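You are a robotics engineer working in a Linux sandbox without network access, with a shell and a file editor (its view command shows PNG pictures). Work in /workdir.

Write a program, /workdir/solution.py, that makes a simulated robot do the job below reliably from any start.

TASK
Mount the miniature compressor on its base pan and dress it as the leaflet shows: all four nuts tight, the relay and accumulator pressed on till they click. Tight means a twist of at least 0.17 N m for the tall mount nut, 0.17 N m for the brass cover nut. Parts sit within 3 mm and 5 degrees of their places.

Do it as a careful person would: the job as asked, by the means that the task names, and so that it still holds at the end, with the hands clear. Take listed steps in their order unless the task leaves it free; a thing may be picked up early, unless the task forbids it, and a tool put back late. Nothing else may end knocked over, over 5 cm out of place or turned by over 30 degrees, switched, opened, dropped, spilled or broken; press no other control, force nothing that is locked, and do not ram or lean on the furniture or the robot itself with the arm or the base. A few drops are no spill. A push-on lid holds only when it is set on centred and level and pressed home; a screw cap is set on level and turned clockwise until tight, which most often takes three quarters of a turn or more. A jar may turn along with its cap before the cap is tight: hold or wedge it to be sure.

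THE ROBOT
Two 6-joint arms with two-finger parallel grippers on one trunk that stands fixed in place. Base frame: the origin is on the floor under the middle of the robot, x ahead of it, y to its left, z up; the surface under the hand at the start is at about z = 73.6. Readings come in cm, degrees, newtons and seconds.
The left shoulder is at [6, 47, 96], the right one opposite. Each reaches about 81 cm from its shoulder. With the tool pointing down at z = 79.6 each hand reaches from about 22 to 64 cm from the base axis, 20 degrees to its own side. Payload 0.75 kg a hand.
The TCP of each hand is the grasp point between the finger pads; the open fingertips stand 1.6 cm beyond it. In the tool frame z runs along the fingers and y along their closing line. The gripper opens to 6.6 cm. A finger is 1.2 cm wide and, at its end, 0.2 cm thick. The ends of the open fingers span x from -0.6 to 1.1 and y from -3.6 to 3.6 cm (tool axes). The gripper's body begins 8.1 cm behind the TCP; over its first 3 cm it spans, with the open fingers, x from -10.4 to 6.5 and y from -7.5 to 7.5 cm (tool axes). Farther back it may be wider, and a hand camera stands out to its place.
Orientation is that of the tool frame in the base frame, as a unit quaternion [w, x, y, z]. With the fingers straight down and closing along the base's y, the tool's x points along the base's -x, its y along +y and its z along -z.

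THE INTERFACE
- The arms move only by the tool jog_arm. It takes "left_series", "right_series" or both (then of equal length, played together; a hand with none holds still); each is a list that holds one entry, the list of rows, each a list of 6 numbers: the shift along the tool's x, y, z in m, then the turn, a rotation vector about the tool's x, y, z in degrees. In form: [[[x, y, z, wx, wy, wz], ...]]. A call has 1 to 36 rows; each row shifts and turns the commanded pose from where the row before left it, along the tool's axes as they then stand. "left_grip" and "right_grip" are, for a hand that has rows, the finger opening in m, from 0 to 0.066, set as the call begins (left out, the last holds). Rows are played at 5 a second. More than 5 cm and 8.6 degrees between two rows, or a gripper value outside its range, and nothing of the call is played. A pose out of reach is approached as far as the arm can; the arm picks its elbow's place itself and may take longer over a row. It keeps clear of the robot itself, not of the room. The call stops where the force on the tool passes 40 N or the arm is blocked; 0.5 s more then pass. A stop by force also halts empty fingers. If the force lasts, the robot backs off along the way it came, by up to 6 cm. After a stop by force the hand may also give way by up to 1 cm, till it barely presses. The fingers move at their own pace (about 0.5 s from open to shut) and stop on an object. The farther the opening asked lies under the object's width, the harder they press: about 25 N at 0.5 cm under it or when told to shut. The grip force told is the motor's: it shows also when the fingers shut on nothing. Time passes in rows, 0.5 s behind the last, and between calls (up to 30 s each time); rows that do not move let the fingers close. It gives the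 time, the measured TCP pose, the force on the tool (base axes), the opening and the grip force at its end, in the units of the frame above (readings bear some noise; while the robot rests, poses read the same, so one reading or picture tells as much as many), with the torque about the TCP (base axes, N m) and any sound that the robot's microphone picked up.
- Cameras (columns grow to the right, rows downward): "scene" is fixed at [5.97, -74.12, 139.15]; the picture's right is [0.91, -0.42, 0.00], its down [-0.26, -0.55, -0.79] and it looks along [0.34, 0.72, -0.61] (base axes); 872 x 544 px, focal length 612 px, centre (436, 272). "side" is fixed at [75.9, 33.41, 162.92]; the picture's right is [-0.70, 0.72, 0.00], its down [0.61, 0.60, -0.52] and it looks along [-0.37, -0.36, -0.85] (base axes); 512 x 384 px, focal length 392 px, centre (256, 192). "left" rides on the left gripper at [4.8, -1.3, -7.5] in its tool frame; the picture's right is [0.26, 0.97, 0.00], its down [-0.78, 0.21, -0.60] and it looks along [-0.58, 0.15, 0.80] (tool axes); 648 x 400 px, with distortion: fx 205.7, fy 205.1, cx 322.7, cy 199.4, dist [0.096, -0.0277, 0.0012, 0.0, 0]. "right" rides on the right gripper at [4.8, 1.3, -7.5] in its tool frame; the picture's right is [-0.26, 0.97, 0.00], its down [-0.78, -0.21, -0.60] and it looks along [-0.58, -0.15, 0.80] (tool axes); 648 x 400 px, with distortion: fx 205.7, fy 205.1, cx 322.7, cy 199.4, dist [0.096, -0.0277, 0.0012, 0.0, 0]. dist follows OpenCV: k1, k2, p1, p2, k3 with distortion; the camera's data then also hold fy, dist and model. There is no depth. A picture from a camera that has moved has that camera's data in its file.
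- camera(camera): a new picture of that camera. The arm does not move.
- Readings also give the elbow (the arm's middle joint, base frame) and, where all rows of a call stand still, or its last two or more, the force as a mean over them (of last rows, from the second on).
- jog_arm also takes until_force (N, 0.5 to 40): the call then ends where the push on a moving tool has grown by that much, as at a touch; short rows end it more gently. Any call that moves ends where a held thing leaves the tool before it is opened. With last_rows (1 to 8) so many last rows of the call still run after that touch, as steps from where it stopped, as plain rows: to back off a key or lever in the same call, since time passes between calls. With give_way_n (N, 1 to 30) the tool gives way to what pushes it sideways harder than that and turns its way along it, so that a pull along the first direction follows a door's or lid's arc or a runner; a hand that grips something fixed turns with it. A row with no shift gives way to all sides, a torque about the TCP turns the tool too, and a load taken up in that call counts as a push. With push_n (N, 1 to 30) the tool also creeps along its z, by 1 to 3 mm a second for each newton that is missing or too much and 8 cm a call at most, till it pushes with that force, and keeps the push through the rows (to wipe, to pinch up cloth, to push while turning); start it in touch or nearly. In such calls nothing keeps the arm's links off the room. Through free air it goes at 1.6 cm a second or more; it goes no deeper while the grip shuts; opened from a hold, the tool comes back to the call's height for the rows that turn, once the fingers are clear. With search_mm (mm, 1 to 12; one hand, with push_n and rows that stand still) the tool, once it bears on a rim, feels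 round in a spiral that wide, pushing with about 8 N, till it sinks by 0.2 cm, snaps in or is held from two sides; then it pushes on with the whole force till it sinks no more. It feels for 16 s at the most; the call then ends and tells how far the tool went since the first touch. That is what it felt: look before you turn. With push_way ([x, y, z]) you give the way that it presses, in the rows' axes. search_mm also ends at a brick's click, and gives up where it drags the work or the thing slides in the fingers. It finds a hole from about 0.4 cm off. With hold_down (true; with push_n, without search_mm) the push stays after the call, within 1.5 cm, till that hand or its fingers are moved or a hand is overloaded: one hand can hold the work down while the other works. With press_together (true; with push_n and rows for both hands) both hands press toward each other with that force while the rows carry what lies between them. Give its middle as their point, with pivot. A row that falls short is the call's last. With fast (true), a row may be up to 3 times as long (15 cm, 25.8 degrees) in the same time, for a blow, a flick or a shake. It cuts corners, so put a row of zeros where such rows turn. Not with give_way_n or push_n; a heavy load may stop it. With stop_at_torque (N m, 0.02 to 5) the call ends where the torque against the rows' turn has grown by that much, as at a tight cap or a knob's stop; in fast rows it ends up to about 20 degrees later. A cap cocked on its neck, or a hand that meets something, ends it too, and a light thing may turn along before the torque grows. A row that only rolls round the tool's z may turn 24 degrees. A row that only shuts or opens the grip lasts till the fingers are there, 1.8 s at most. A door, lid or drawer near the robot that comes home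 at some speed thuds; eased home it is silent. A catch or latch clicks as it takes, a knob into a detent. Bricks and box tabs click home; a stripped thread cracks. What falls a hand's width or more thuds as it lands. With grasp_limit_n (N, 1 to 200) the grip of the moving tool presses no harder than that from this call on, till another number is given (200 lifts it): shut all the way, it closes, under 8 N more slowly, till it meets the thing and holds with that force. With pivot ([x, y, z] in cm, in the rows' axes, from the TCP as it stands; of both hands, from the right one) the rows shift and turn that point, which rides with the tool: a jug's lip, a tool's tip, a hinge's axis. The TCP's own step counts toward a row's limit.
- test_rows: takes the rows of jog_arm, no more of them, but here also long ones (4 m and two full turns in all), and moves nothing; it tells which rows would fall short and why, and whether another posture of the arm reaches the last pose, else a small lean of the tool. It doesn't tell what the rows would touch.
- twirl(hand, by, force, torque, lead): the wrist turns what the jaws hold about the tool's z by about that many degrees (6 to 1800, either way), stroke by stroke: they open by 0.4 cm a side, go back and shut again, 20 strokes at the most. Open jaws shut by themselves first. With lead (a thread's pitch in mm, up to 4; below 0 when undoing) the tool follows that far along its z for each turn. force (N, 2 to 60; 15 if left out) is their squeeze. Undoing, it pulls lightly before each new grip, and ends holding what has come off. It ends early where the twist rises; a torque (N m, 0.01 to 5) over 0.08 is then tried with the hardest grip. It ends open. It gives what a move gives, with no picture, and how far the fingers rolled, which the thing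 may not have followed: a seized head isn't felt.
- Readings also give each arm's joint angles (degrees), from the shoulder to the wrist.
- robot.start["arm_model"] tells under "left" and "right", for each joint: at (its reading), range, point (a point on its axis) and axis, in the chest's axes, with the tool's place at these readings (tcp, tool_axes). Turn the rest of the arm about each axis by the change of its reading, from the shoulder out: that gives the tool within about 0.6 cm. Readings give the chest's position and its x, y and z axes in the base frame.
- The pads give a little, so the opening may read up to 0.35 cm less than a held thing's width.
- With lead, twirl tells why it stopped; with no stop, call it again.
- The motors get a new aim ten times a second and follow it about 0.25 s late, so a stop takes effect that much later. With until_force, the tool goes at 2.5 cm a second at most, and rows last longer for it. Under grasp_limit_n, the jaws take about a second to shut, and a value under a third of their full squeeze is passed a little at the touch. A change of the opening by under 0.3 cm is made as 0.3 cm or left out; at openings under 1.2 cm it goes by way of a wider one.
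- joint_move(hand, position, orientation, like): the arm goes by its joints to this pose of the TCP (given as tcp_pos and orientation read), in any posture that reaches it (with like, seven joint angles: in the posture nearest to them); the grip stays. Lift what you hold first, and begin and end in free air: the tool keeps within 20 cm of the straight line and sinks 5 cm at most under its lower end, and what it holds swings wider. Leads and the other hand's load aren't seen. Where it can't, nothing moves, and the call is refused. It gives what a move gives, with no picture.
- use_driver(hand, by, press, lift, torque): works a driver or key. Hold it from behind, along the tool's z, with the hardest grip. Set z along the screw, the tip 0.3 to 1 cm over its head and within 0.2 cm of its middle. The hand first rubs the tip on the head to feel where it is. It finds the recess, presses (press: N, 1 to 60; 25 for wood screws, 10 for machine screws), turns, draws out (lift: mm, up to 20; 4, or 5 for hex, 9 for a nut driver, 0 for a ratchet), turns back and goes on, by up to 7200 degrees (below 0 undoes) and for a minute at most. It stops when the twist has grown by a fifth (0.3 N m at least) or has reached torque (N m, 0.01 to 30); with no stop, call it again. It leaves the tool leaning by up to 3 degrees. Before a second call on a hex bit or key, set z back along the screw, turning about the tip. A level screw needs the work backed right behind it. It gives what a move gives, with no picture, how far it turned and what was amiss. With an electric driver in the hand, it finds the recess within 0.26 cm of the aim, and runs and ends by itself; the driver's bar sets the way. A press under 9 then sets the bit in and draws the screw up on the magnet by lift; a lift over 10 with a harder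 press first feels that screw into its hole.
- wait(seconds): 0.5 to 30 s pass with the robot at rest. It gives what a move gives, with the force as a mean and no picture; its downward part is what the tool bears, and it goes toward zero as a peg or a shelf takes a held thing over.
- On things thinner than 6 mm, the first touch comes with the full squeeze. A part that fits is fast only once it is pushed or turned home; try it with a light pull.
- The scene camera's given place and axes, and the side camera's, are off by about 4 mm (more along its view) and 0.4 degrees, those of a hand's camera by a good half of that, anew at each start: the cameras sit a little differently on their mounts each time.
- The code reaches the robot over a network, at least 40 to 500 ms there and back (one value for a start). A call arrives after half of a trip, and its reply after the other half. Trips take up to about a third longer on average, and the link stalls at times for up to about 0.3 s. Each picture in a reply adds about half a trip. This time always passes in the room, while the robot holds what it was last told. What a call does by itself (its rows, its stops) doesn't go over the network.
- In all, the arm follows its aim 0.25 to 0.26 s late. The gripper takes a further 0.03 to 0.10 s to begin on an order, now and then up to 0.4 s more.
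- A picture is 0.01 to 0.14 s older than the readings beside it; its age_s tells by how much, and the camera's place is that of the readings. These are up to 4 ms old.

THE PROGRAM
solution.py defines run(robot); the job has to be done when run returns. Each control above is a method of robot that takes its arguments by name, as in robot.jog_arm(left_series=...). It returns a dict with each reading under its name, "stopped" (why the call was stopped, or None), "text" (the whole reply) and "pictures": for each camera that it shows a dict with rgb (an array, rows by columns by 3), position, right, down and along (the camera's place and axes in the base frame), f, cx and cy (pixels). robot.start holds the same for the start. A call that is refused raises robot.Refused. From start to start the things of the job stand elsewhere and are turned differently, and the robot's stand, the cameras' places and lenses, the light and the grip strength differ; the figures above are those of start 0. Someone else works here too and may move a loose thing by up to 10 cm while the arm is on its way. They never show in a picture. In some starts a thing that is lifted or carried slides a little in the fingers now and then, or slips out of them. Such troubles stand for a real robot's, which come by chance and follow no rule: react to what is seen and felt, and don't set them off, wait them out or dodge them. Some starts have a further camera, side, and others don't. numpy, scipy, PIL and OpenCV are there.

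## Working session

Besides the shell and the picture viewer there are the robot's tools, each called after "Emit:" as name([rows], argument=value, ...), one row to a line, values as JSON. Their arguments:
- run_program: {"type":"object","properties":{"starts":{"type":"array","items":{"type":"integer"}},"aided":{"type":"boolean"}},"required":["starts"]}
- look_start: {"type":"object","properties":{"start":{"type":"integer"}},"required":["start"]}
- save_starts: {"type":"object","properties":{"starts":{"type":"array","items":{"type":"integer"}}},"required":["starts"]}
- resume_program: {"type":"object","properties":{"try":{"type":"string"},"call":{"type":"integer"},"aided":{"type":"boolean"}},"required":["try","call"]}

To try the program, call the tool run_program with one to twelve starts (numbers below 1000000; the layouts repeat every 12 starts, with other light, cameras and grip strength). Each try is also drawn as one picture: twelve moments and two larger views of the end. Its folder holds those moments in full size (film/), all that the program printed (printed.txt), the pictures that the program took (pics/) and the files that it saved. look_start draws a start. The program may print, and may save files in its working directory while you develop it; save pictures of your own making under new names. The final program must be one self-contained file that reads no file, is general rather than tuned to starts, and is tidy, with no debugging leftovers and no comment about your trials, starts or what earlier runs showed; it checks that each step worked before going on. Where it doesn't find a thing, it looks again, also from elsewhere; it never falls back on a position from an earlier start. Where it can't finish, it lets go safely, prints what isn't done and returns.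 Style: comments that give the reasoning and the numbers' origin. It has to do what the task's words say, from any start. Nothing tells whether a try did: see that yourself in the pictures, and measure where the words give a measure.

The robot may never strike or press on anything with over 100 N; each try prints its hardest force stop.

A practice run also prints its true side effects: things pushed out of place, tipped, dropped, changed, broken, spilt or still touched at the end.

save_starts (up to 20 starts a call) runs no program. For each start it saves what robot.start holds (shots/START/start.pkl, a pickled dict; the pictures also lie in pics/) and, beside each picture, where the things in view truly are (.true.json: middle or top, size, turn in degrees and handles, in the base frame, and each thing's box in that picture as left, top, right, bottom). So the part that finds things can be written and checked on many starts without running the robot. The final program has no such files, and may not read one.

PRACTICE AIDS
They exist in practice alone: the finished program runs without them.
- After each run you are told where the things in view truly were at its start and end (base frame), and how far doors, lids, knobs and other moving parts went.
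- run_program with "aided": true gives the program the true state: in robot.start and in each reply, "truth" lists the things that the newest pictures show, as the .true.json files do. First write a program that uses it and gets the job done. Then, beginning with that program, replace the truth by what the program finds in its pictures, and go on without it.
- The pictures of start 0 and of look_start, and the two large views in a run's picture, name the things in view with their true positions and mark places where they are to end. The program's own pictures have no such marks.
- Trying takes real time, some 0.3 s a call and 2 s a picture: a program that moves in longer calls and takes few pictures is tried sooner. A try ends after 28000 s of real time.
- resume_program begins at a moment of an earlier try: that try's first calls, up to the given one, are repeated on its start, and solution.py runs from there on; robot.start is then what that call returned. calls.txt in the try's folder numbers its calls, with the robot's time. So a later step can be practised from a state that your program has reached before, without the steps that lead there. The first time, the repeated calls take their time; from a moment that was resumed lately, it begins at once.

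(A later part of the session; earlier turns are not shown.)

```bash
cd /workdir && cat mont.py snaps.py rep.py; cat src/40_views.py src/55_fitting.py
```

```text
import sys,cv2,numpy as np,os
# mont.py out cols scale [crop=x0,y0,x1,y1] [rot] files...
out,cols,sc=sys.argv[1],int(sys.argv[2]),float(sys.argv[3]); fs=sys.argv[4:]
crop=None;rot=False
if fs[0].startswith('crop='): crop=list(map(int,fs.pop(0)[5:].split(',')))
if fs[0]=='rot': rot=True; fs.pop(0)
ims=[]
for f in fs:
    im=cv2.imread(f)
    if crop: im=im[crop[1]:crop[3],crop[0]:crop[2]]
    if rot: im=im[::-1,::-1]
    im=cv2.resize(im,None,fx=sc,fy=sc,interpolation=cv2.INTER_CUBIC if sc>1 else cv2.INTER_AREA)
    if ims: im=cv2.resize(im,ims[0].shape[1::-1],interpolation=cv2.INTER_AREA)
    cv2.putText(im,os.path.basename(f)[:-4],(3,12),0,0.45,(0,255,255),1); ims.append(im)
while len(ims)%cols: ims.append(0*ims[0])
cv2.imwrite(out,np.vstack([np.hstack(ims[i:i+cols]) for i in range(0,len(ims),cols)]))
import sys,cv2,glob,numpy as np
d=glob.glob(f'/workdir/runs/{sys.argv[1]}')[0]; fs=sorted(glob.glob(d+'/snap/*.jpg'))
if len(sys.argv)>2:
    want=set()
    for a in sys.argv[2:]:
        lo,_,hi=a.partition('-'); want|=set(range(int(lo),int(hi or lo)+1))
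    fs=[f for f in fs if int(f[-7:-4]) in want]
W=1600; out=np.zeros((2400,W,3),np.uint8); x=y=h=0; wm=0
for f in fs:
    im=cv2.imread(f); cv2.putText(im,f[-7:-4],(2,14),0,0.5,(0,255,255))
    if x+im.shape[1]>W: x=0; y+=h; h=0
    if y+im.shape[0]>2400: break
    out[y:y+im.shape[0],x:x+im.shape[1]]=im; x+=im.shape[1]; h=max(h,im.shape[0]); wm=max(wm,x)
cv2.imwrite('/workdir/v/a.png',out[:y+h,:wm])
def rep(f,a,b,n=1):
    import glob
    f=glob.glob(f'/workdir/src/{f}*')[0] if '/' not in f else '/workdir/'+f
    s=open(f).read()
    assert s.count(a)==n or (n==0 and a in s),(f,s.count(a),a)
    open(f,'w').write(s.replace(a,b))
def cut(f,a,z,b):
    import glob
    f=glob.glob(f'/workdir/src/{f}*')[0] if '/' not in f else '/workdir/'+f
    s=open(f).read(); assert s.count(a)==1,(f,s.count(a),a)
    i=s.index(a); j=s.index(z,i+1) if z else len(s)
    open(f,'w').write(s[:i]+b+s[j:])
# ---------------------------------------------------------------------------------------------
# Pictures from the hand cameras, and the arms' calibration from them.
# ---------------------------------------------------------------------------------------------

class View:
    def __init__(self, arm, picture, told):
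        self.arm, self.told, self.opening = arm, told, arm.opening
        self.rgb = np.ascontiguousarray(picture["rgb"], np.uint8)
        self.focal = np.array([picture["f"], picture.get("fy", picture["f"])], float)
        # The given centre counts from the picture's corner, array indices from a pixel's middle.
        self.centre = np.array([picture["cx"], picture["cy"]], float) - 0.5
        self.dist = np.array(picture.get("dist", np.zeros(5)), float)
        self.locate()

    def locate(self):
        """Place the camera by the arm's present calibration."""
        self.q = self.arm.chain.solve(self.told @ inverse(self.arm.mount), strict=False)
        self.tool = self.arm.tool_at(self.q)
        self.camera = self.arm.camera_at(self.q)
        self.eye = self.camera[:3, 3]

    def project(self, points):
        """Pixels of points; those behind the camera or far outside its field get -1000."""
        c = (np.asarray(points, float) - self.eye) @ self.camera[:3, :3]
        depth = np.maximum(c[..., 2], 1e-3)
        x, y = c[..., 0] / depth, c[..., 1] / depth
        r2 = x * x + y * y
        k1, k2, p1, p2, k3 = self.dist
        radial = 1 + r2 * (k1 + r2 * (k2 + r2 * k3))
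        uv = np.stack([x * radial + 2 * p1 * x * y + p2 * (r2 + 2 * x * x),
                       y * radial + 2 * p2 * x * y + p1 * (r2 + 2 * y * y)], axis=-1) * self.focal + self.centre
        return np.where((r2 < 3.2)[..., None], uv, -1000.0)

    def colours(self, uv):
        """The picture's colours at a two-dimensional array of pixels."""
        return cv2.remap(self.rgb, uv.astype(np.float32), None, cv2.INTER_LINEAR,
                         borderMode=cv2.BORDER_REPLICATE).astype(np.float32)

    def slopes(self, pixels):
        """Pixels as x / z and y / z in the camera's frame."""
        K = np.array([[self.focal[0], 0, self.centre[0]], [0, self.focal[1], self.centre[1]], [0, 0, 1]])
        return cv2.undistortPointsIter(np.asarray(pixels, float).reshape(-1, 1, 2), K, self.dist,
                                       None, None, (3, 30, 1e-8)).reshape(-1, 2)

    def free_mask(self, margin=4):
        """The pixels that the hand's own fingers leave free."""
        mask = np.ones(self.rgb.shape[:2], np.uint8)
        share = np.linspace(0, 1, 25)[:, None, None, None]
        for finger in gripper(self.opening)[:2]:
            corners = apply(self.tool, finger.corners)
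            uv = self.project((share * corners[:, None] + (1 - share) * corners).reshape(-1, 3))
            cv2.fillConvexPoly(mask, cv2.convexHull(uv[uv[:, 0] > -999].round().astype(np.int32)), 0)
        return cv2.erode(mask, np.ones((2 * margin + 1,) * 2, np.uint8), borderValue=0)


class Features:
    """The small SIFT features of a view, and their matches with those of other views."""

    def __init__(self, view):
        # The square root brings out the pattern of the dim floor.
        grey = np.sqrt(255.0 * cv2.cvtColor(view.rgb, cv2.COLOR_RGB2GRAY)).astype(np.uint8)
        sift = cv2.SIFT_create(contrastThreshold=0.008, enable_precise_upscale=True)
        keys = [key for key in sift.detect(grey, view.free_mask(6)) if key.size < 10]
        keys, descriptors = sift.compute(grey, sorted(keys, key=lambda key: -key.response)[:800])
        if len(keys) < 2:
            keys, descriptors = [cv2.KeyPoint(0, 0, 1)] * 2, np.ones((2, 128), np.float32)
        self.view = view
        self.slopes = view.slopes([key.pt for key in keys])
        self.descriptors = np.sqrt(descriptors / descriptors.sum(1, keepdims=True))
        self.alike = {}

    def rays(self, which):
        return unit(np.column_stack([self.slopes[which], np.ones(len(which))])) @ self.view.camera[:3, :3].T

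    def matches(self, other, clearness, gate):
        """Rows (ratio, own number, other number) of mutual best matches whose runner-up is
        clearly worse and whose rays pass each other within gate degrees."""
        if other not in self.alike:
            likeness = self.descriptors @ other.descriptors.T
            best = likeness.argmax(1)
            own = np.flatnonzero(likeness.argmax(0)[best] == np.arange(len(best)))
            gaps = np.sqrt(np.maximum(2 + 2 * np.partition(-likeness[own], 1, axis=1)[:, :2], 1e-9))
            self.alike[other] = gaps[:, 0] / gaps[:, 1], own, best[own]
        ratio, own, theirs = self.alike[other]
        planes = unit(np.cross(other.view.eye - self.view.eye, self.rays(own)))
        keep = (ratio < clearness) & (np.abs((planes * other.rays(theirs)).sum(1)) < math.radians(gate))
        return zip(ratio[keep], own[keep], theirs[keep])


def feature_tracks(features, clearness, gate):
    """For each spot of the room, {view number: feature number}. The clearest matches are joined
    first, and none that would put a spot twice into one view."""
    links = sorted((ratio, i, a, j, b) for i, j in itertools.combinations(range(len(features)), 2)
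                   for ratio, a, b in features[i].matches(features[j], clearness, gate))
    track_of = {}
    for _, i, a, j, b in links:
        one, two = track_of.setdefault((i, a), {i: a}), track_of.setdefault((j, b), {j: b})
        if one.keys().isdisjoint(two):
            one.update(two)
            track_of.update(dict.fromkeys(two.items(), one))
    return list({id(track): track for track in track_of.values() if len(track) >= 3}.values())


def camera_derivatives(arms, views):
    """How each camera shifts and turns (radians, own axes) with each error of the arms."""
    size, step = len(ERROR_SPREAD), 1e-3
    derivatives = np.zeros((len(views), 6, size * len(arms)))
    for n, arm in enumerate(arms):
        errors = arm.errors
        for k in range(size):
            arm.set_errors(errors + step * np.eye(size)[k])
            for i, view in enumerate(views):
                if view.arm is arm:
                    T = arm.camera_at(view.q)
                    derivatives[i, :3, n * size + k] = (T[:3, 3] - view.eye) / step
                    derivatives[i, 3:, n * size + k] = np.radians(rotvec(inverse(view.camera) @ T)) / step
        arm.set_errors(errors)
    return derivatives


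def calibrate(arms, features, gate):
    """Bundle adjustment: find the arms' errors with which all views agree on where the spots of
    the room are. The cameras are off by less than gate degrees beforehand. Returns the
    well-fixed spots."""
    views = [f.view for f in features]
    tracks = feature_tracks(features, 0.75 if gate > 2 else 0.9, gate)
    if len(tracks) < 30:
        raise Trouble("too little detail in the pictures to calibrate the arms")
    spot = np.array([n for n, track in enumerate(tracks) for _ in track])
    seen_in = np.array([i for track in tracks for i in track])
    slopes = np.array([features[i].slopes[k] for track in tracks for i, k in track.items()])
    firsts = np.flatnonzero(np.diff(spot, prepend=-1))
    prior = 1 / np.tile(ERROR_SPREAD, len(arms)) ** 2
    focal, noise = views[0].focal[0], 0.4

    def per_spot(values):
        return np.add.reduceat(values, firsts)

    spots = None
    for round_number in range(14 if gate > 2 else 6):
        for view in views:
            view.locate()
        cameras = np.array([view.camera for view in views])[seen_in]
        R, eyes = cameras[:, :3, :3], cameras[:, :3, 3]
        rays = unit(np.einsum("nij,nj->ni", R, np.column_stack([slopes, np.ones(len(slopes))])))
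        if round_number in (0, 3, 6):
            # Intersect the rays; a faint pull to 50 cm keeps nearly parallel ones in front.
            across = np.eye(3) - rays[:, :, None] * rays[:, None, :]
            pull = 2e-5 * gate ** 2 * 0.3 ** round_number
            spots = np.linalg.solve(per_spot(across + pull * np.eye(3)),
                                    per_spot(across @ eyes[..., None] + pull * (eyes + 50 * rays)[..., None]))[..., 0]
            derivatives = camera_derivatives(arms, views)[seen_in]
        c = np.einsum("ni,nij->nj", spots[spot] - eyes, R)
        depth = np.maximum(c[:, 2:], 3)
        misses = (c[:, :2] / depth - slopes) * focal
        miss = np.linalg.norm(misses, axis=1)
        weight = (c[:, 2] > 3) / noise / np.sqrt(1 + (miss / max(noise, 3 * gate * 0.6 ** round_number)) ** 2)
        J = np.zeros((len(c), 2, 3))
        J[:, 0, 0] = J[:, 1, 1] = 1
        J[:, :, 2] = -c[:, :2] / depth
        J *= (weight * focal / depth[:, 0])[:, None, None]
        by_spot = J @ R.transpose(0, 2, 1)
        by_error = np.concatenate([-by_spot, np.cross(J, c[:, None, :])], axis=2) @ derivatives
        misses = (misses * weight[:, None])[..., None]
        # The spots are eliminated (Schur complement), which leaves a small system in the errors.
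        spread = np.linalg.inv(per_spot(by_spot.transpose(0, 2, 1) @ by_spot) + 1e-3 * np.eye(3))
        coupling = per_spot(by_error.transpose(0, 2, 1) @ by_spot)
        spot_slope = per_spot(by_spot.transpose(0, 2, 1) @ misses)
        reduced = coupling @ spread
        A = by_error.reshape(-1, len(prior))
        errors = np.concatenate([arm.errors for arm in arms])
        change = -np.linalg.solve(A.T @ A + np.diag(prior) - np.tensordot(reduced, coupling, ([0, 2], [0, 2])),
                                  A.T @ misses.ravel() + prior * errors - (reduced @ spot_slope).sum(0)[:, 0])
        spots -= (spread @ (spot_slope + (change @ coupling)[..., None]))[..., 0]
        for arm, own in zip(arms, np.split(errors + change, len(arms))):
            arm.set_errors(own)
    for view in views:
        view.locate()
    fixed = (np.maximum.reduceat(miss, firsts) < 1.2) & (np.trace(spread, axis1=1, axis2=2) < 0.25)
    log("calibration", gate, len(tracks), fixed.sum(), np.median(miss), np.bincount(seen_in[miss < 1]))
    return spots[fixed]


# ---------------------------------------------------------------------------------------------
# Fitting edge models to pictures.
# ---------------------------------------------------------------------------------------------

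# How far off a fit may begin: for a thing that lies flat on the board, and for any other.
SLIDING, LOOSE = [0.5, 0.5, 0.03, 0.05, 0.05, 2], [0.4, 0.4, 0.25, 8, 8, 12]


def hidden(points, eye, solids, margin):
    """Which points lie behind one of the solids, grown by margin, as seen from eye."""
    faces, firsts = stacked(solids)
    outside = points @ faces[:, :3].T + (faces[:, 3] - margin)
    rate = faces[:, :3] @ eye + (faces[:, 3] - margin) - outside
    crossing = -outside / np.where(rate == 0, 1e-9, rate)
    enter = np.maximum.reduceat(np.where(rate < 0, crossing, 0), firsts, axis=1)
    leave = np.minimum.reduceat(np.where(rate >= 0, crossing, 1), firsts, axis=1)
    return (np.maximum(enter, 0) < np.minimum(leave, 1)).any(1)


class Sight:
    """A view of one place in the room, with the solids that may stand in the way."""

    def __init__(self, view, centre, radius, others):
        self.view = view
        self.screens = [finger.at(view.tool) for finger in gripper(view.opening)[:2]]
        for other in others:
            start, end = apply(inverse(other.T), [centre, view.eye])
            way = end - start
            for solid in other.shape.solids:
                share = min(1.0, max(0.0, (solid.middle - start) @ way / (way @ way)))
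                if norm(start + share * way - solid.middle) < solid.radius + radius * (1 - share):
                    self.screens.append(solid.at(other.T))

    def shows(self, points):
        uv = self.view.project(points)
        shown = ((uv > 4) & (uv < np.array(self.view.rgb.shape[1::-1]) - 5)).all(1)
        shown[shown] = ~hidden(points[shown], self.view.eye, self.screens, 0.06)
        return shown


class Outline:
    """The edges of a shape at pose T that show in a sight."""

    def __init__(self, sight, shape, T):
        self.view = sight.view
        eye = apply(inverse(T), self.view.eye)
        points, ways = shape.edges(eye)
        shown = sight.shows(apply(T, points))
        shown[shown] = ~hidden(points[shown], eye, shape.solids, -0.01)
        self.own_points, self.own_ways, self.count = points[shown], ways[shown], int(shown.sum())
        self.move(T)

    def move(self, T):
        self.points = apply(T, self.own_points)
        rays = self.points - self.view.eye
        self.normals = unit(np.cross(self.own_ways @ T[:3, :3].T, rays))
        projected = self.view.project(self.points[:, None] + 0.01 * np.eye(4, 3))
        self.uv = projected[:, 3]
        self.uv_slopes = (projected[:, :3] - projected[:, 3:]) / 0.01
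        # A pixel's size at each point, and that much of a step across the edge, in the picture.
        self.pixel = np.linalg.norm(rays, axis=1) / self.view.focal[0]
        self.across = np.einsum("ni,nij->nj", self.normals * self.pixel[:, None], self.uv_slopes)

    def contrast(self, shifts, tolerance):
        """For each shift of the shape, how much more edge runs along its outline than across it."""
        across = (self.across * np.maximum(0.8, tolerance / self.pixel)[:, None])[:, None].astype(np.float32)
        along = across[..., ::-1] * np.float32([1, -1])
        uv = (self.uv[:, None] + shifts @ self.uv_slopes).astype(np.float32)
        step, slant = (cv2.transform((self.view.colours(uv + way) - self.view.colours(uv - way)) ** 2, np.ones((1, 3)))
                       for way in (across, along))
        return self.weights @ (step / (step + 6 * slant + 12 * np.sqrt(step) + 100) - 0.2)

    @property
    def weights(self):
        """Points that fall on the same pixels share their say."""
        return 1 / np.exp(-spatial.distance.cdist(self.uv, self.uv, "sqeuclidean") / 4).sum(1)

    def nearest_edges(self, reach):
        """For each point, how far along its normal the likeliest edge of the picture lies (cm),
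        and how clear it is and true in direction (0 to 1)."""
        near = np.clip(reach / self.pixel, 1.2, 12)[:, None]
        offsets = np.arange(-int(3 * near.max()) - 4, int(3 * near.max()) + 5) / 2
        uv = self.uv[:, None] + offsets[:, None] * self.across[:, None]
        along = self.across[:, None, ::-1] * [0.9, -0.9]
        one, two = self.view.colours(uv - along), self.view.colours(uv + along)
        slope = np.linalg.norm(ndimage.gaussian_filter1d(one + two, 1.3, axis=1, order=1, mode="nearest"), axis=2)
        slant = np.linalg.norm(cv2.blur(one - two, (3, 1)), axis=2)[:, 1:-1] / 1.8
        before, here, after = slope[:, :-2], slope[:, 1:-1], slope[:, 2:]
        clearness = ((here >= before) & (here > after)) * here ** 2 / (here ** 2 + 6 * slant ** 2 + 3 * here + 12)
        best = np.arange(self.count), (clearness * np.exp(-0.5 * (offsets[1:-1] / near) ** 2)).argmax(1)
        peak = (after - before)[best] / np.maximum(2 * (2 * here - before - after)[best], 1e-6)
        return (offsets[best[1] + 1] + np.clip(peak, -1, 1) / 2) * self.pixel, clearness[best]


class Fit:
    """A shape's pose in some sights. support is the share of its shown edges that the pictures
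    have, gain how many edge points that is above what a wrong pose collects."""

    def __init__(self, shape, T, sights):
        self.shape, self.T, self.sights = shape, T, sights
        self.support, self.gain, self.count = 0.0, -math.inf, 0

    def outlines(self):
        outlines = [Outline(sight, self.shape, self.T) for sight in self.sights]
        return [outline for outline in outlines if outline.count >= 5]

    def search(self, reach, step, axes=np.eye(3)):
        """Try a grid of shifts, up to reach along each of the axes (columns)."""
        counts = [round(r / step) for r in reach]
        shifts = np.array(slab(*[range(-n, n + 1) for n in counts])) * step @ axes.T
        gains = sum((outline.contrast(shifts, 0.7 * step) for outline in self.outlines()), np.zeros(len(shifts)))
        best = (gains - 1e-3 * np.linalg.norm(shifts, axis=1)).argmax()
        self.T, self.gain = shifted(self.T, shifts[best]), gains[best]
        return self

    def refine(self, spread, reach=0.25, axes=np.eye(3)):
        """Robust least squares on the distances to the pictures' edges. spread is how far the
        pose may be off beforehand: three shifts along and three turns about the axes."""
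        scale = np.kron(np.eye(2), axes) * np.concatenate([spread[:3], np.radians(spread[3:])])
        moved = np.zeros(6)
        for number in range(6):
            if number in (0, 3):
                outlines = self.outlines()
                if not outlines:
                    self.support, self.gain, self.count = 0.0, -math.inf, 0
                    return self
            near = reach * 0.6 ** number
            rows = []
            for outline in outlines:
                outline.move(self.T)
                # The camera's place is known to about 0.3 mm, however many points a view has.
                noise = np.hypot(0.5 * outline.pixel, 0.015 * math.sqrt(outline.count))
                rows.append(np.column_stack([outline.normals, np.cross(outline.points - self.T[:3, 3], outline.normals),
                                             *outline.nearest_edges(near), outline.pixel, noise]))
            rows = np.vstack(rows)
            J, (gap, clearness, pixel, noise) = rows[:, :6] @ scale, rows[:, 6:].T
            change = np.zeros(6)
            for _ in range(4):
                agreement = clearness / (1 + ((gap - J @ change) / np.maximum(0.7 * near, 0.02 + 0.6 * pixel)) ** 2)
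                weighted = J.T * (agreement / noise ** 2)
                change = np.linalg.solve(weighted @ J + np.eye(6), weighted @ gap - moved)
            moved += change
            step = scale @ change
            self.T = pose(rot(np.degrees(step[3:])) @ self.T[:3, :3], self.T[:3, 3] + step[:3])
        weights = np.concatenate([outline.weights for outline in outlines])
        self.support, self.gain, self.count = np.average(agreement, weights=weights), weights @ (agreement - 0.25), len(weights)
        return self
```

```bash
cd /workdir && python3 snaps.py 029_start9 7 10
```

```text
(no output)
```

View /workdir/v/a.png

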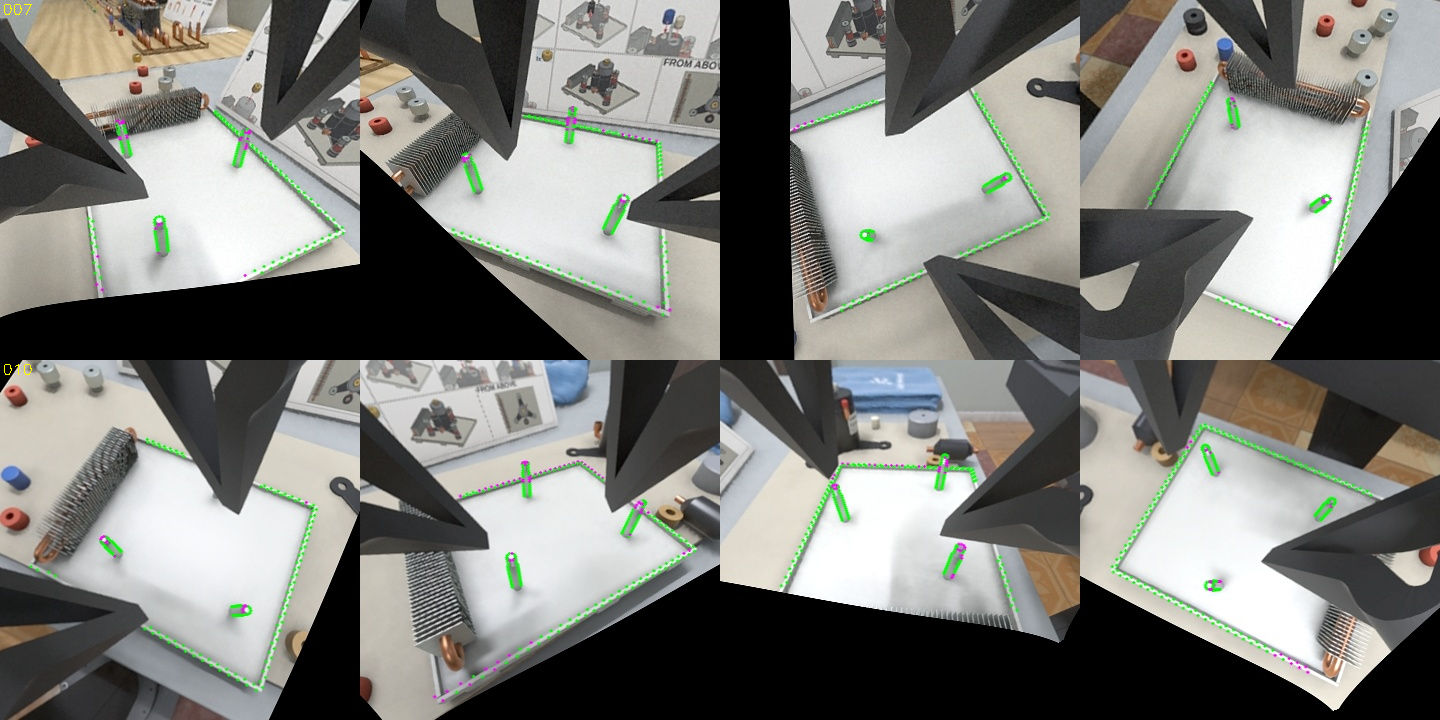

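```bash
cd /workdir && cat dev/x1.py; ls runs | tail -5; ./lg 031_start3 | cut -c1-210 | tail -90
```

```text
def run(robot):
    global LOG; LOG=open('log.txt','w')
    J=restore('/workdir/runs/029_start3/ck_46.pkl',robot)
    arm=J.arms[1]
    C=J.locate(COMPRESSOR)
    st=Stance(COMPRESSOR,C.T,Space(J.room,[C]),J.arms)
    c=st.costs[1]+[0 if abs(angle(h[:3,2],-UP)-50)<2 else 99 for h in COMPRESSOR.holds]
    hold=COMPRESSOR.holds[c.argmin()]
    def tau(q):
        T=arm.chain.forward(q); o=rot_z(q[0])[:,0]
        return 6.1*math.sin(math.radians(q[1]+11))+3.4*math.sin(math.radians(q[1]+q[2]))+0.85*T[:3,2]@o+0.045*(T[:3,3]-arm.chain.shoulder)@o
    def show(s):
        print(s,round(norm((arm.tool[:3,3]-arm.chain.shoulder)[:2]),1),round(arm.tool[2,3],1),'q',arm.q[[1,2]].round(1),'lead',(arm.command-arm.q-GRAVITY_LEAD*gravity_loads(arm.q))[[1,2]].round(1),'tau',round(tau(arm.q),1),'STOP'*arm.stopped)
    lift=arm.lift; arm.lift=lambda h:None
    J.take(arm,C,st,hold); show('taken')
    T=arm.tool; out=unit((T[:3,3]-arm.chain.shoulder)*[1,1,0]); r0=norm((T[:3,3]-arm.chain.shoulder)[:2])
    for h in (1,2):
        arm.glide(shifted(T,h*UP),0.5,shifted(T,(h-1)*UP),free=False); show(f'up{h}')
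    arm.glide(shifted(T,2*UP-4*out),0.5,free=False); show('in')
    arm.glide(shifted(T,7*UP-4*out),0.5,free=False); show('in')
    for r in (62,64,66,68,70,72,74):
        arm.glide(shifted(T,6*UP+(r-r0)*out),0.5,free=False); show(f'out')
        arm.pause(15); show(f' wait')
        arm.glide(shifted(T,7.5*UP+(r-r0-0.5)*out),0.5,free=False); show(f' up')
    print(truth(J,COMPRESSOR,C.at))
029_start7
029_start8
029_start9
030_start3
031_start3
# 47 j r 18 101.40 [61.41, -43.44, 86.97] F [-5.5, -0.7, 0.5] w 6.59 0.00 
# 49 j r 18 105.80 [58.39, -35.37, 86.34] F [4.8, 1.0, -1.9] w 6.59 0.00 
# 51 j r 15 109.50 [65.61, -32.22, 89.85] F [-7.0, -2.5, -0.5] w 6.59 0.10 
# 53 j r 36 117.50 [68.13, -38.94, 90.52] F [-6.5, -0.1, -0.5] w 6.59 0.10 
# 54 j r 7 119.60 [68.55, -40.08, 90.73] F [-6.1, 0.4, 0.5] w 6.59 0.10 
INSPECT compressor [ 67.86 -36.81 73.73] [-0.07 -0. 0.17] 0.34 0.56 204.13 snap1 TRUE [67.9, -37.0, 79.4] y-81 t0
# 56 j r 4 {'right_grip': 0.066} 121.90 [68.56, -40.08, 90.73] F [-4.1, 0.6, 0.7] w 6.59 0.00 
# 57 j r 17 125.90 [62.93, -33.74, 86.97] F [-0.1, -0.3, 1.8] w 6.59 0.00 
 refit compressor [ 0. -0.04 0. ] [-0.08 0. -0.08] 0.57 265 snap2
# 59 j r 7 128.00 [64.77, -34.81, 83.85] F [-5.3, -0.8, 2.0] w 6.59 0.00 
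# 60 j r 1 128.80 [64.89, -34.99, 83.87] F [-4.7, -1.5, 1.2] w 6.59 0.10 
# 61 j r 12 131.80 [66.92, -36.65, 79.85] F [-5.8, -2.5, 2.0] w 6.59 0.00 
 take miss [-0.07 0.06 0.14]
# 62 j r 4 {'grasp_limit_n': 200, 'right_grip': 0.0} 133.30 [66.96, -36.67, 79.86] F [-6.2, -0.7, 2.0] w 5.74 33.50 
 refit compressor [0.01 0. 0.02] [-0.16 -0.03 -0.13] 0.63 225 snap3
 hold False [ 67.95 -36.83 73.73] 0.44 TRUE [68.0, -37.0, 79.4] y-81 t0
# 64 j r 5 135.10 [66.92, -36.68, 79.88] F [17.0, 7.4, -12.3] w 5.74 33.10 
# 65 j r 5 136.70 [66.59, -36.79, 79.92] F [16.4, 5.9, -12.9] w 5.74 33.50 
# 66 j r 11 139.50 [62.69, -37.75, 79.93] F [15.8, 5.6, -14.2] w 5.74 33.50 
# 67 j r 16 143.30 [63.11, -37.48, 87.01] F [1.2, -0.5, -9.5] w 5.74 33.30 
# 68 j r 11 146.00 [66.96, -36.74, 85.53] F [-6.7, -2.0, -5.4] w 5.74 32.70 
# 69 j r 15 149.60 [66.97, -36.74, 85.53] F [-6.9, -2.7, -5.3] w 5.74 33.30 
# 70 j r 6 151.40 [65.9, -37.23, 84.31] F [17.1, 7.1, -15.7] w 5.74 32.90 
# 71 j r 10 154.00 [69.01, -36.34, 85.54] F [-7.2, -3.5, -4.7] w 5.74 33.10 
# 72 j r 15 157.60 [69.02, -36.34, 85.53] F [-8.2, -2.7, -5.1] w 5.74 32.90 
# 73 j r 6 159.40 [67.84, -36.96, 83.94] F [20.8, 7.7, -15.6] w 5.74 33.00 
# 74 j r 10 162.00 [70.96, -36.12, 85.55] F [-9.5, -2.6, -5.6] w 5.74 32.80 
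# 75 j r 15 165.60 [70.96, -36.13, 85.56] F [-8.2, -3.4, -5.4] w 5.74 33.30 
# 76 j r 6 167.40 [69.87, -36.59, 83.96] F [18.9, 7.4, -15.9] w 5.74 32.90 
# 77 j r 11 170.20 [72.95, -35.73, 85.63] F [-10.7, -4.1, -4.9] w 5.74 33.00 
# 78 j r 15 173.70 [72.95, -35.73, 85.63] F [-11.5, -4.5, -4.9] w 5.74 32.80 
# 79 j r 6 175.50 [71.85, -36.02, 83.04] F [30.1, 11.3, -17.0] w 5.74 33.00 
# 80 j r 12 178.50 [74.72, -35.35, 85.68] F [-9.3, -1.9, -6.0] w 5.74 33.30 
# 81 j r 15 182.10 [74.73, -35.35, 85.68] F [-10.2, -3.9, -6.0] w 5.74 32.90 
# 82 j r 6 183.90 [74.08, -35.66, 84.39] F [22.9, 8.1, -14.6] w 5.74 32.60 
# 83 j r 10 186.60 [75.58, -35.43, 89.04] F [-4.7, -0.8, -4.9] w 5.74 33.10 
# 84 j r 15 190.20 [75.58, -35.43, 89.03] F [-3.1, -1.2, -5.0] w 5.74 33.10 
# 85 j r 6 192.10 [74.89, -35.74, 87.06] F [-5.2, -1.9, -5.1] w 5.74 33.30 
# 86 j r 11 194.90 [74.96, -35.94, 84.91] F [-5.4, -1.0, -5.1] w 5.74 33.00 
# 87 j r 15 198.40 [74.96, -35.94, 84.91] F [-6.7, -1.0, -4.9] w 5.74 33.20 
# 88 j r 11 201.20 [75.3, -35.92, 89.03] F [-0.3, 1.2, -7.2] w 5.74 33.50 
```

```bash
cd /workdir && cat runs/031_start3/printed.txt; cat runs/030_start3/printed.txt | head -70
```

```text
taken 61.9 79.9 q [52.9 70.3] lead [ 1.  -0.4] tau 11.4 
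up1 61.9 79.9 q [52.8 70.2] lead [-3.3 -0.2] tau 11.4 
up2 61.6 79.9 q [52.4 70.8] lead [-4.1  0.1] tau 11.3 
in 57.6 79.9 q [46.  84.1] lead [-4.2  0.3] tau 10.5 
in 58.0 87.0 q [38.3 83.4] lead [-2.1 -0.8] tau 10.4 
out 61.9 85.6 q [46.9 69.8] lead [ 0.1 -0.8] tau 11.3 
 wait 61.9 85.6 q [47.  69.7] lead [ 0.1 -0.8] tau 11.3 
 up 60.8 84.3 q [47.  71.7] lead [-5.1  0.1] tau 11.1 
out 64.0 85.6 q [51.  61.7] lead [ 0.2 -0.7] tau 11.7 
 wait 64.0 85.6 q [51.  61.6] lead [ 0.2 -0.7] tau 11.7 
 up 62.7 84.0 q [51.1 64. ] lead [-5.2 -0.1] tau 11.5 
out 65.9 85.6 q [55.6 52.5] lead [ 0.3 -1.1] tau 12.1 
 wait 65.9 85.6 q [55.6 52.6] lead [ 0.3 -1.1] tau 12.1 
 up 64.8 84.0 q [55.6 54.8] lead [-5.1 -0. ] tau 11.9 
out 67.9 85.7 q [62.2 39.2] lead [-0.2 -0. ] tau 12.5 
 wait 67.9 85.7 q [62.2 39.2] lead [-0.2 -0. ] tau 12.5 
 up 66.8 83.1 q [62.2 43.3] lead [-5.9  0.1] tau 12.4 
out 69.7 85.7 q [71.5 20.4] lead [  5.  -10.3] tau 12.9 
 wait 69.7 85.7 q [71.3 20.7] lead [  5.2 -10.7] tau 12.9 
 up 69.0 84.4 q [71.3 22.5] lead [-5.5  1.7] tau 12.8 
out 70.5 89.1 q [71.7 14.6] lead [ 2.1 -4.6] tau 13.0 
 wait 70.5 89.1 q [71.7 14.7] lead [ 2.1 -4.6] tau 13.0 
 up 69.8 87.1 q [72.9 14.8] lead [ 2.3 -4.8] tau 12.9 
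out 69.9 84.9 q [71.8 21.2] lead [  4.9 -11.2] tau 12.9 
 wait 69.9 84.9 q [71.8 21.2] lead [  4.9 -11.2] tau 12.9 
 up 70.2 89.1 q [73.1 11.2] lead [-0.6 -1.2] tau 12.9 
TRUE [76.3, -36.5, 88.7] y-83 t2
taken [ 67.82 -36.87  80.46] q [53.13 55.99 51.12] lead [ 0.35  0.08 -0.33] tau [-0.62  0.74  0.75] TRUE [68.0, -37.0, 79.4] y-81 t0
up1 [ 67.71 -36.87  80.49] q [53.17 55.74 51.79] lead [-3.17 -0.97  0.22] tau [ 4.5  -0.38 -2.05] TRUE [67.9, -37.0, 79.5] y-81 t0
up2 [ 67.52 -36.86  80.66] q [53.15 55.25 53.1 ] lead [-3.95 -0.92  0.13] tau [ 6.23  1.53 -1.13] TRUE [67.6, -37.0, 79.6] y-81 t1
up3 [ 67.45 -36.88  81.05] q [53.18 54.28 54.75] lead [-4.73 -0.48 -0.24] tau [ 7.4   1.72 -1.48] TRUE [67.6, -37.0, 80.0] y-81 t2
wait [ 67.48 -36.91  81.1 ] q [53.12 54.31 54.68] lead [-4.67 -0.51 -0.16] tau [ 6.72  0.46 -2.3 ] TRUE [67.6, -37.0, 80.1] y-81 t2
wait [ 67.48 -36.91  81.1 ] q [53.12 54.31 54.68] lead [-4.67 -0.51 -0.16] tau [ 6.19  0.09 -2.4 ] TRUE [67.6, -37.0, 80.1] y-81 t2
wait [ 67.48 -36.91  81.1 ] q [53.12 54.31 54.68] lead [-4.67 -0.51 -0.16] tau [ 6.2   0.13 -2.38] TRUE [67.6, -37.0, 80.1] y-81 t2
elbow [ 67.55 -36.89  81.46] q [53.11 53.58 55.52] lead [-4.66 -0.78 -0.01] tau [ 7.    1.12 -1.92] TRUE [67.7, -37.0, 80.4] y-81 t2
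elbow [ 67.62 -36.9   81.89] q [53.05 52.82 56.46] lead [-4.6  -1.02  0.05] tau [ 7.07  1.11 -1.96] TRUE [67.7, -37.0, 80.9] y-81 t2
elbow [ 67.71 -36.89  82.28] q [53.09 51.93 57.41] lead [-4.64 -1.13  0.1 ] tau [ 6.46  0.6  -2.24] TRUE [67.8, -37.0, 81.2] y-81 t2
in [ 67.7  -36.89  82.28] q [53.07 51.99 57.39] lead [-5.61 -0.18  0.13] tau [ 5.59 -2.32 -4.54] TRUE [67.8, -37.0, 81.2] y-81 t2
in [ 67.25 -36.97  81.54] q [53.07 53.29 56.9 ] lead [-0.89 -0.11 -0.23] tau [ 2.77  0.48 -0.66] TRUE [67.4, -37.1, 80.5] y-81 t3
in [ 66.89 -37.03  81.08] q [53.03 54.15 56.78] lead [-1.85  0.03 -0.11] tau [ 3.67  0.08 -1.43] TRUE [67.0, -37.1, 80.0] y-81 t4
in3 [ 65.96 -37.15  80.48] q [52.3  56.51 56.67] lead [-4.13  0.66  0.  ] tau [ 1.09 -4.68 -4.55] TRUE [66.0, -37.3, 79.4] y-81 t0
in3 [ 65.08 -37.29  80.47] q [50.85 59.21 56.35] lead [-5.69  0.96  0.31] tau [ 0.55 -7.47 -6.7 ] TRUE [65.1, -37.4, 79.4] y-81 t0
in3 [ 64.57 -37.38  80.43] q [50.16 60.52 56.41] lead [-0.85 -0.12 -0.63] tau [2.9  1.91 0.45] TRUE [64.6, -37.5, 79.4] y-81 t0
in3 [ 63.72 -37.53  80.42] q [48.8  63.07 56.04] lead [-2.5   0.32 -0.25] tau [ 2.64 -1.46 -2.23] TRUE [63.8, -37.6, 79.4] y-81 t0
in3 [ 62.78 -37.67  80.42] q [47.54 65.39 56.14] lead [-4.25  1.   -0.36] tau [ 1.91 -4.43 -4.31] TRUE [62.8, -37.8, 79.4] y-81 t0
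in3 [ 61.8  -37.84  80.38] q [46.17 68.   55.95] lead [-5.9   1.39 -0.18] tau [ 0.07 -7.5  -6.05] TRUE [61.8, -37.9, 79.4] y-81 t0
in3 [ 60.99 -37.97  80.34] q [44.86 70.56 55.16] lead [-0.8  -0.16 -0.18] tau [ 2.29  0.23 -0.48] TRUE [61.1, -38.1, 79.5] y-81 t0
in3 [ 59.88 -38.12  80.48] q [43.14 73.49 54.88] lead [-2.09 -0.09  0.1 ] tau [ 3.94 -0.12 -1.52] TRUE [60.0, -38.2, 79.6] y-81 t0
in3 [ 58.78 -38.31  81.78] q [39.98 76.72 55.04] lead [-1.95 -0.32 -0.06] tau [ 3.34 -0.31 -1.36] TRUE [58.9, -38.4, 80.9] y-81 t0
in3 [ 57.92 -38.46  83.16] q [36.91 79.53 54.95] lead [-1.92 -0.13  0.03] tau [ 3.32 -0.56 -1.61] TRUE [58.0, -38.5, 82.3] y-81 t0
```

```bash
cd /workdir && ls runs/029_start3 runs/029_start3/film runs/028_start1/film | head -80 | tr '\n' ' '; python3 - <<'E'
import cv2,numpy as np,glob
a=cv2.imread('runs/029_start3/pics/000_scene.png')
f=sorted(glob.glob('runs/029_start3/film/*'))[-1]; b=cv2.imread(f); print(f,b.shape)
a=cv2.resize(a[190:390,440:740],None,fx=3,fy=3,interpolation=cv2.INTER_CUBIC)
b=cv2.resize(b,(900,600))
cv2.imwrite('v/a.png',np.hstack([a,b]))
E
```

```text
runs/028_start1/film: 00_0s.png 01_61s.png 02_150s.png 03_216s.png 04_340s.png 05_524s.png 06_808s.png 07_1054s.png 08_1301s.png 09_1526s.png 10_1878s.png 11_2250s.png  runs/029_start3: calls.txt ck_150.pkl ck_196.pkl ck_253.pkl ck_334.pkl ck_46.pkl close film film.png log.txt pics printed.txt snap solution.py  runs/029_start3/film: 00_0s.png 01_29s.png 02_76s.png 03_139s.png 04_201s.png 05_249s.png 06_359s.png 07_448s.png 08_615s.png 09_766s.png 10_1004s.png 11_1061s.png runs/029_start3/film/11_1061s.png (400, 640, 3)
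```

View /workdir/v/a.png

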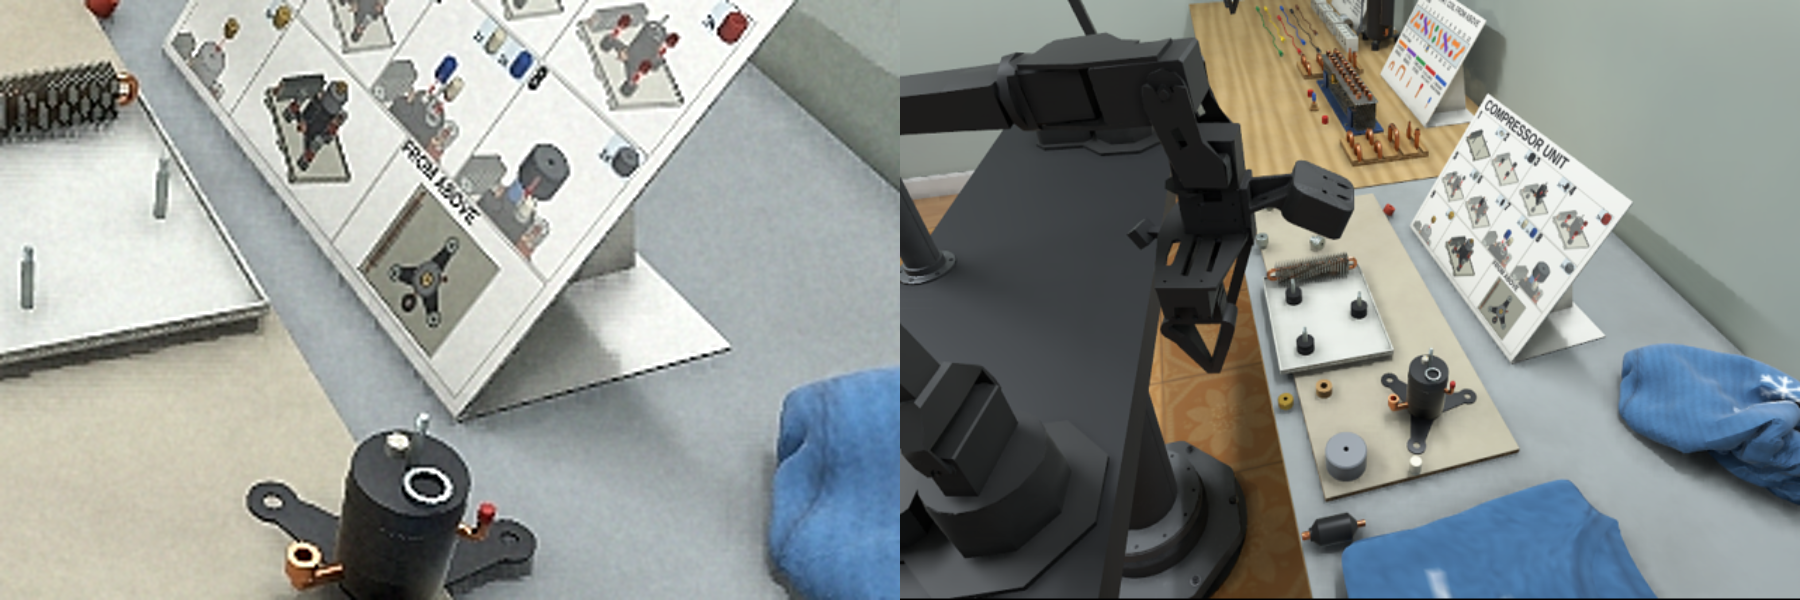

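```bash
cd /workdir && ./lq 029_start6 0 196 | grep -v "^# " | cut -c1-200 | tail -40; ls runs/029_start6/*.pkl runs/029_start8/*.pkl runs/029_start0/*.pkl; ./lq 029_start8 440 502 | tail -50; ./lg 029_start0 440 460 | cut -c1-200
```

```text
found cover [-15.89 -29.73 1.3 ] 12.80 41.08 0.48 4 tried 29 0.27
CHECKPOINT 1 46 cpu 23.30
DRAW left [-9.35 5. 2.05] [-5.6 3.84 0.02] [-2.42 4.29 0. ] -4.47 ['relay', 'rubber mount']
INSPECT relay [38.7 -3.67 75.26] [ 0.01 0.02 -0.07] 0.47 0.59 67.46 snap1 TRUE [38.6, -3.6, 75.1] y-3 t0
LEG relay [38.7 -3.67 75.26] right [ 0. 0. -1.] stop [ 53.88 -44.85 74.86] [ 0.01 -0. 1. ] cpu 30.69
 refit relay [ 0. -0.02 -0. ] [ 0. -0. -0.] 0.57 79 snap2
 take miss [ 0.01 -0.09 -0.09]
 refit relay [ 0. -0.01 0.09] [-0.22 0.37 -0. ] 0.59 57 snap3
 hold False [38.98 -3.42 77.57] 1.17 TRUE [38.9, -3.4, 77.4] y-3 t1
 lower 0.26 [ 0.08 -0.03 0.27] [ 0.2 -0.7 1.7]
 lower -0.14 [ 0.1 -0.04 0.25] [-10.6 0. 10.1]
 set down 0.25
INSPECT rubber mount [56.12 6.71 74.97] [ 0.07 -0.04 -0.09] 0.05 0.81 127.39 snap4 TRUE [55.9, 6.9, 75.0] y140 t0
LEG rubber mount [56.12 6.71 74.97] left [-0.34 0. -0.94] stop [52.27 10.95 74.98] [ 0.01 -0. 1. ] cpu 31.61
 refit rubber mount [0.01 0. 0. ] [-0. -0.01 -0. ] 0.85 69 snap5
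 take miss [0.06 0.06 0.06]
 refit rubber mount [-0.04 0. 0.02] [-0.02 -1.36 0.01] 0.79 53 snap6
 hold False [56.21 6.84 76.98] 0.58 TRUE [56.0, 7.0, 77.0] y135 t1
 lower 0.35 [ 0.07 -0.06 0.58] [ 0.7 -0.2 0.7]
 lower -0.05 [-0.02 0.01 0.04] [-3.9 2.1 1.5]
 set down 0.04
 refit pan [ 0.1 -0.01 -0.03] [ 0.15 -0.1 -0.05] 0.58 772 snap7
 take miss [0.02 0.09 0.03]
 drawn [-0.33 0.88 0.01] [ 12.8 -13.7 -3.3] 0.30
 drawn [-1.17 1.99 0.02] [ 13.7 -13.6 -5.2] 0.30
 drawn [-2.12 2.81 0.03] [ 14.8 -12.8 -3.2] 0.33
 drawn [-3.35 3.64 0.03] [12.2 -7.1 0. ] 0.33
 drawn [-4.69 4.27 0.04] [14.5 -6.2 0.8] 0.30
 drawn [-4.97 4.35 0.03] [12.3 -4.3 0.2] 0.30
 refit pan [0.27 0.48 0.02] [ 0.01 -0.01 3.73] 0.36 3365 snap8
found accumulator [-10.08 -13.28 1.66] 90.23 86.08 0.54 6 tried 0 0.00
PAN [-1.71 5.02 -0.03] [ 0.13 -0.06 -2.89] 0.16
CHECKPOINT 2 172 cpu 36.88
INSPECT rubber mount [52.2 10.97 75.01] [-0.05 0.01 -0.01] 0.03 0.78 114.65 snap9 TRUE [52.0, 11.2, 75.0] y135 t0
TROUBLE the fingers cannot get at the rubber mount
INSPECT rubber mount [52.18 10.96 74.98] [-0.02 -0. -0.03] 0.15 0.78 114.08 snap10 TRUE [52.0, 11.2, 75.0] y135 t0
TROUBLE the fingers cannot get at the rubber mount
INSPECT rubber mount [52.16 10.98 74.99] [-0.02 0.02 0.01] 0.34 0.81 120.67 snap11 TRUE [52.0, 11.2, 75.0] y135 t0
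TROUBLE the fingers cannot get at the rubber mount
GAVE UP the fingers cannot get at the rubber mount
runs/029_start0/ck_169.pkl
runs/029_start0/ck_226.pkl
runs/029_start0/ck_266.pkl
runs/029_start0/ck_318.pkl
runs/029_start0/ck_373.pkl
runs/029_start0/ck_441.pkl
runs/029_start0/ck_46.pkl
runs/029_start6/ck_172.pkl
runs/029_start6/ck_46.pkl
runs/029_start8/ck_155.pkl
runs/029_start8/ck_260.pkl
runs/029_start8/ck_308.pkl
runs/029_start8/ck_380.pkl
runs/029_start8/ck_436.pkl
runs/029_start8/ck_46.pkl
INSPECT accumulator [60.04 38.75 74.85] [-0.01 -0.03 -0.16] 89.81 0.56 106.63 snap46 TRUE [59.8, 39.0, 75.1] y83 t90
LEG accumulator [60.04 38.75 74.85] left [ 0.64 0. -0.77] goal [37.03 -8.58 83.83] [ 0. -0. 1.] cpu 54.04
 refit compressor [-0.08 0.01 -0.09] [-0.01 0.12 -0.24] 0.55 970 snap47
 refit accumulator [ 0.04 -0.01 0.01] [ 0. 0.01 -0.15] 0.51 93 snap48
 take miss [0.01 0. 0.13]
# 463 j l 4 {'grasp_limit_n': 200, 'left_grip': 0.0} 1030.20 [59.1, 39.16, 76.42] F [-3.7, 0.4, 2.5] w 3.06 33.00 
 refit accumulator [ 0.14 -0.15 -0.29] [0.31 0.33 0.27] 0.46 65 snap49
 hold False [60.07 38.48 76.98] 90.03 TRUE [59.7, 38.8, 77.1] y83 t90
 refit accumulator [-0.02 0. -0.05] [ 0.04 -0.24 0.04] 0.50 65 snap50
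 hold False [36.9 -8.91 87.2 ] 0.32 TRUE [36.8, -8.9, 87.3] y177 t1
 refit compressor [0.01 0. 0. ] [0. 0. 0.01] 0.61 160 snap51
 above [-0.06 0. 1.62] TRUE [36.9, -8.5, 85.5] y177 t0
 lower 1.22 [-0.07 0.08 1.17] [-2.2 7.8 -0.7]
 lower 0.82 [-0.11 0.01 0.9 ] [ 0.3 -1.9 1. ]
 lower 0.42 [-0.05 -0.02 0.89] [-1.9 1.3 4.7]
 lower 0.02 [0.06 0.05 0.21] [0.1 1.5 2. ]
 lower -0.38 [ 0.12 -0.01 0.2 ] [-2.1 3.7 6.4]
 lowered [ 0.12 -0.01 0.2 ] [-2.1 3.7 6.4] TRUE [37.0, -8.5, 84.1] y174 t2
 press 10 [0.05 0.03 0.16] [ 0.2 -0.5 7. ] 0
 press 14 [-0. 0.04 0.13] [ 1.7 -1.5 11.5] 0
 press 18 [-0.01 0.07 0.08] [-1.7 5.2 14.9] 0
 refit accumulator [-0.08 0.04 0.01] [0.82 0.2 0. ] 0.48 93 snap52
TROUBLE the accumulator cannot be pressed from above
 refit compressor [ 0.04 -0.02 -0.02] [-0.04 -0.05 0.07] 0.56 826 snap53
 refit accumulator [-0.07 0.01 0.01] [-0.33 -1.17 -0. ] 0.46 93 snap54
TROUBLE the accumulator cannot be pressed from above
 refit compressor [-0. 0.01 -0.01] [-0.01 -0.02 0. ] 0.57 831 snap55
 refit accumulator [-0.14 -0.1 0.01] [-0.88 -0.45 -0. ] 0.49 94 snap56
TROUBLE the accumulator cannot be pressed from above
GAVE UP the accumulator cannot be pressed from above
# 440 j r 4 {'right_grip': 0.035} 862.60 [36.55, -7.72, 92.25] F [1.6, 1.6, -2.6] w 3.46 0.10 
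 refit accumulator [-0.05 -0.02 0.01] [-0.49 -0.12 -0. ] 0.38 93 snap45
MOUNTED accumulator [35.75 -8.23 83.97] TRUE [36.4, -8.3, 84.0] y119 t0
CHECKPOINT 13 441 cpu 58.55
# 442 j r 17 866.70 [40.04, -41.92, 78.03] F [4.9, 1.3, -2.7] w 3.46 0.20 
# 443 j r 4 {'right_grip': 0.066} 868.30 [40.0, -41.94, 78.03] F [4.2, 0.5, -1.6] w 6.57 0.00 
# 445 j r 15 872.00 [39.1, -44.05, 79.63] F [3.1, 1.1, -2.4] w 6.57 0.10 
# 447 j r 34 879.50 [42.16, -44.07, 77.65] F [1.5, -0.1, 2.1] w 6.57 0.00 
# 449 j r 15 883.20 [44.41, -42.01, 77.74] F [-3.8, -0.6, 0.0] w 6.57 0.10 
INSPECT protector [ 42.13 -41.45 74.44] [0.34 0.26 0.08] 90.64 0.47 39.45 snap46 TRUE [42.5, -41.7, 74.4] y-10 t90
LEG protector [ 42.13 -41.45 74.44] right [-0.77 0. -0.64] stop [ 43.95 -34.18 75.4 ] [ 0.01 -0. 1. ] cpu 59.43
# 451 j r 4 {'right_grip': 0.030} 885.60 [44.46, -41.99, 77.74] F [-0.7, 0.1, 1.6] w 3.08 0.10 
# 452 j r 36 893.40 [41.23, -43.8, 78.68] F [-0.2, -0.4, 1.2] w 3.08 0.00 
# 453 j r 23 898.60 [42.06, -45.41, 78.56] F [-0.8, -0.1, 1.8] w 3.08 0.00 
 refit protector [ 0. 0.03 -0. ] [-0. 0. 0.3] 0.48 73 snap47
# 455 j r 5 900.30 [42.5, -44.8, 77.1] F [-2.6, 0.4, 2.7] w 3.08 0.10 
# 456 j r 7 902.30 [43.54, -44.94, 76.42] F [-13.3, -1.6, 35.3] w 3.08 0.10 
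 WATCHDOG [ 1.37 1.94 0.51 0.55 0.08 -4.37] [-0.01 -0.28 0.14 0.17 -0.09 -0.12]
# 457 joint_move r 0 903.10 [43.57, -44.95, 76.42] F [-10.9, -1.1, 33.9] w 3.08 0.00 
# 458 j r 6 904.90 [41.92, -44.94, 78.38] F [3.9, -0.3, -3.9] w 3.08 0.00 
TROUBLE the right hand does not get to its grip
# 459 j r 30 911.50 [40.68, -43.08, 77.56] F [0.8, -0.2, 1.6] w 3.08 0.00 
# 460 j r 4 {'right_grip': 0.066} 913.00 [40.55, -43.07, 77.39] F [-1.6, -0.3, 0.7] w 6.57 0.20 
```

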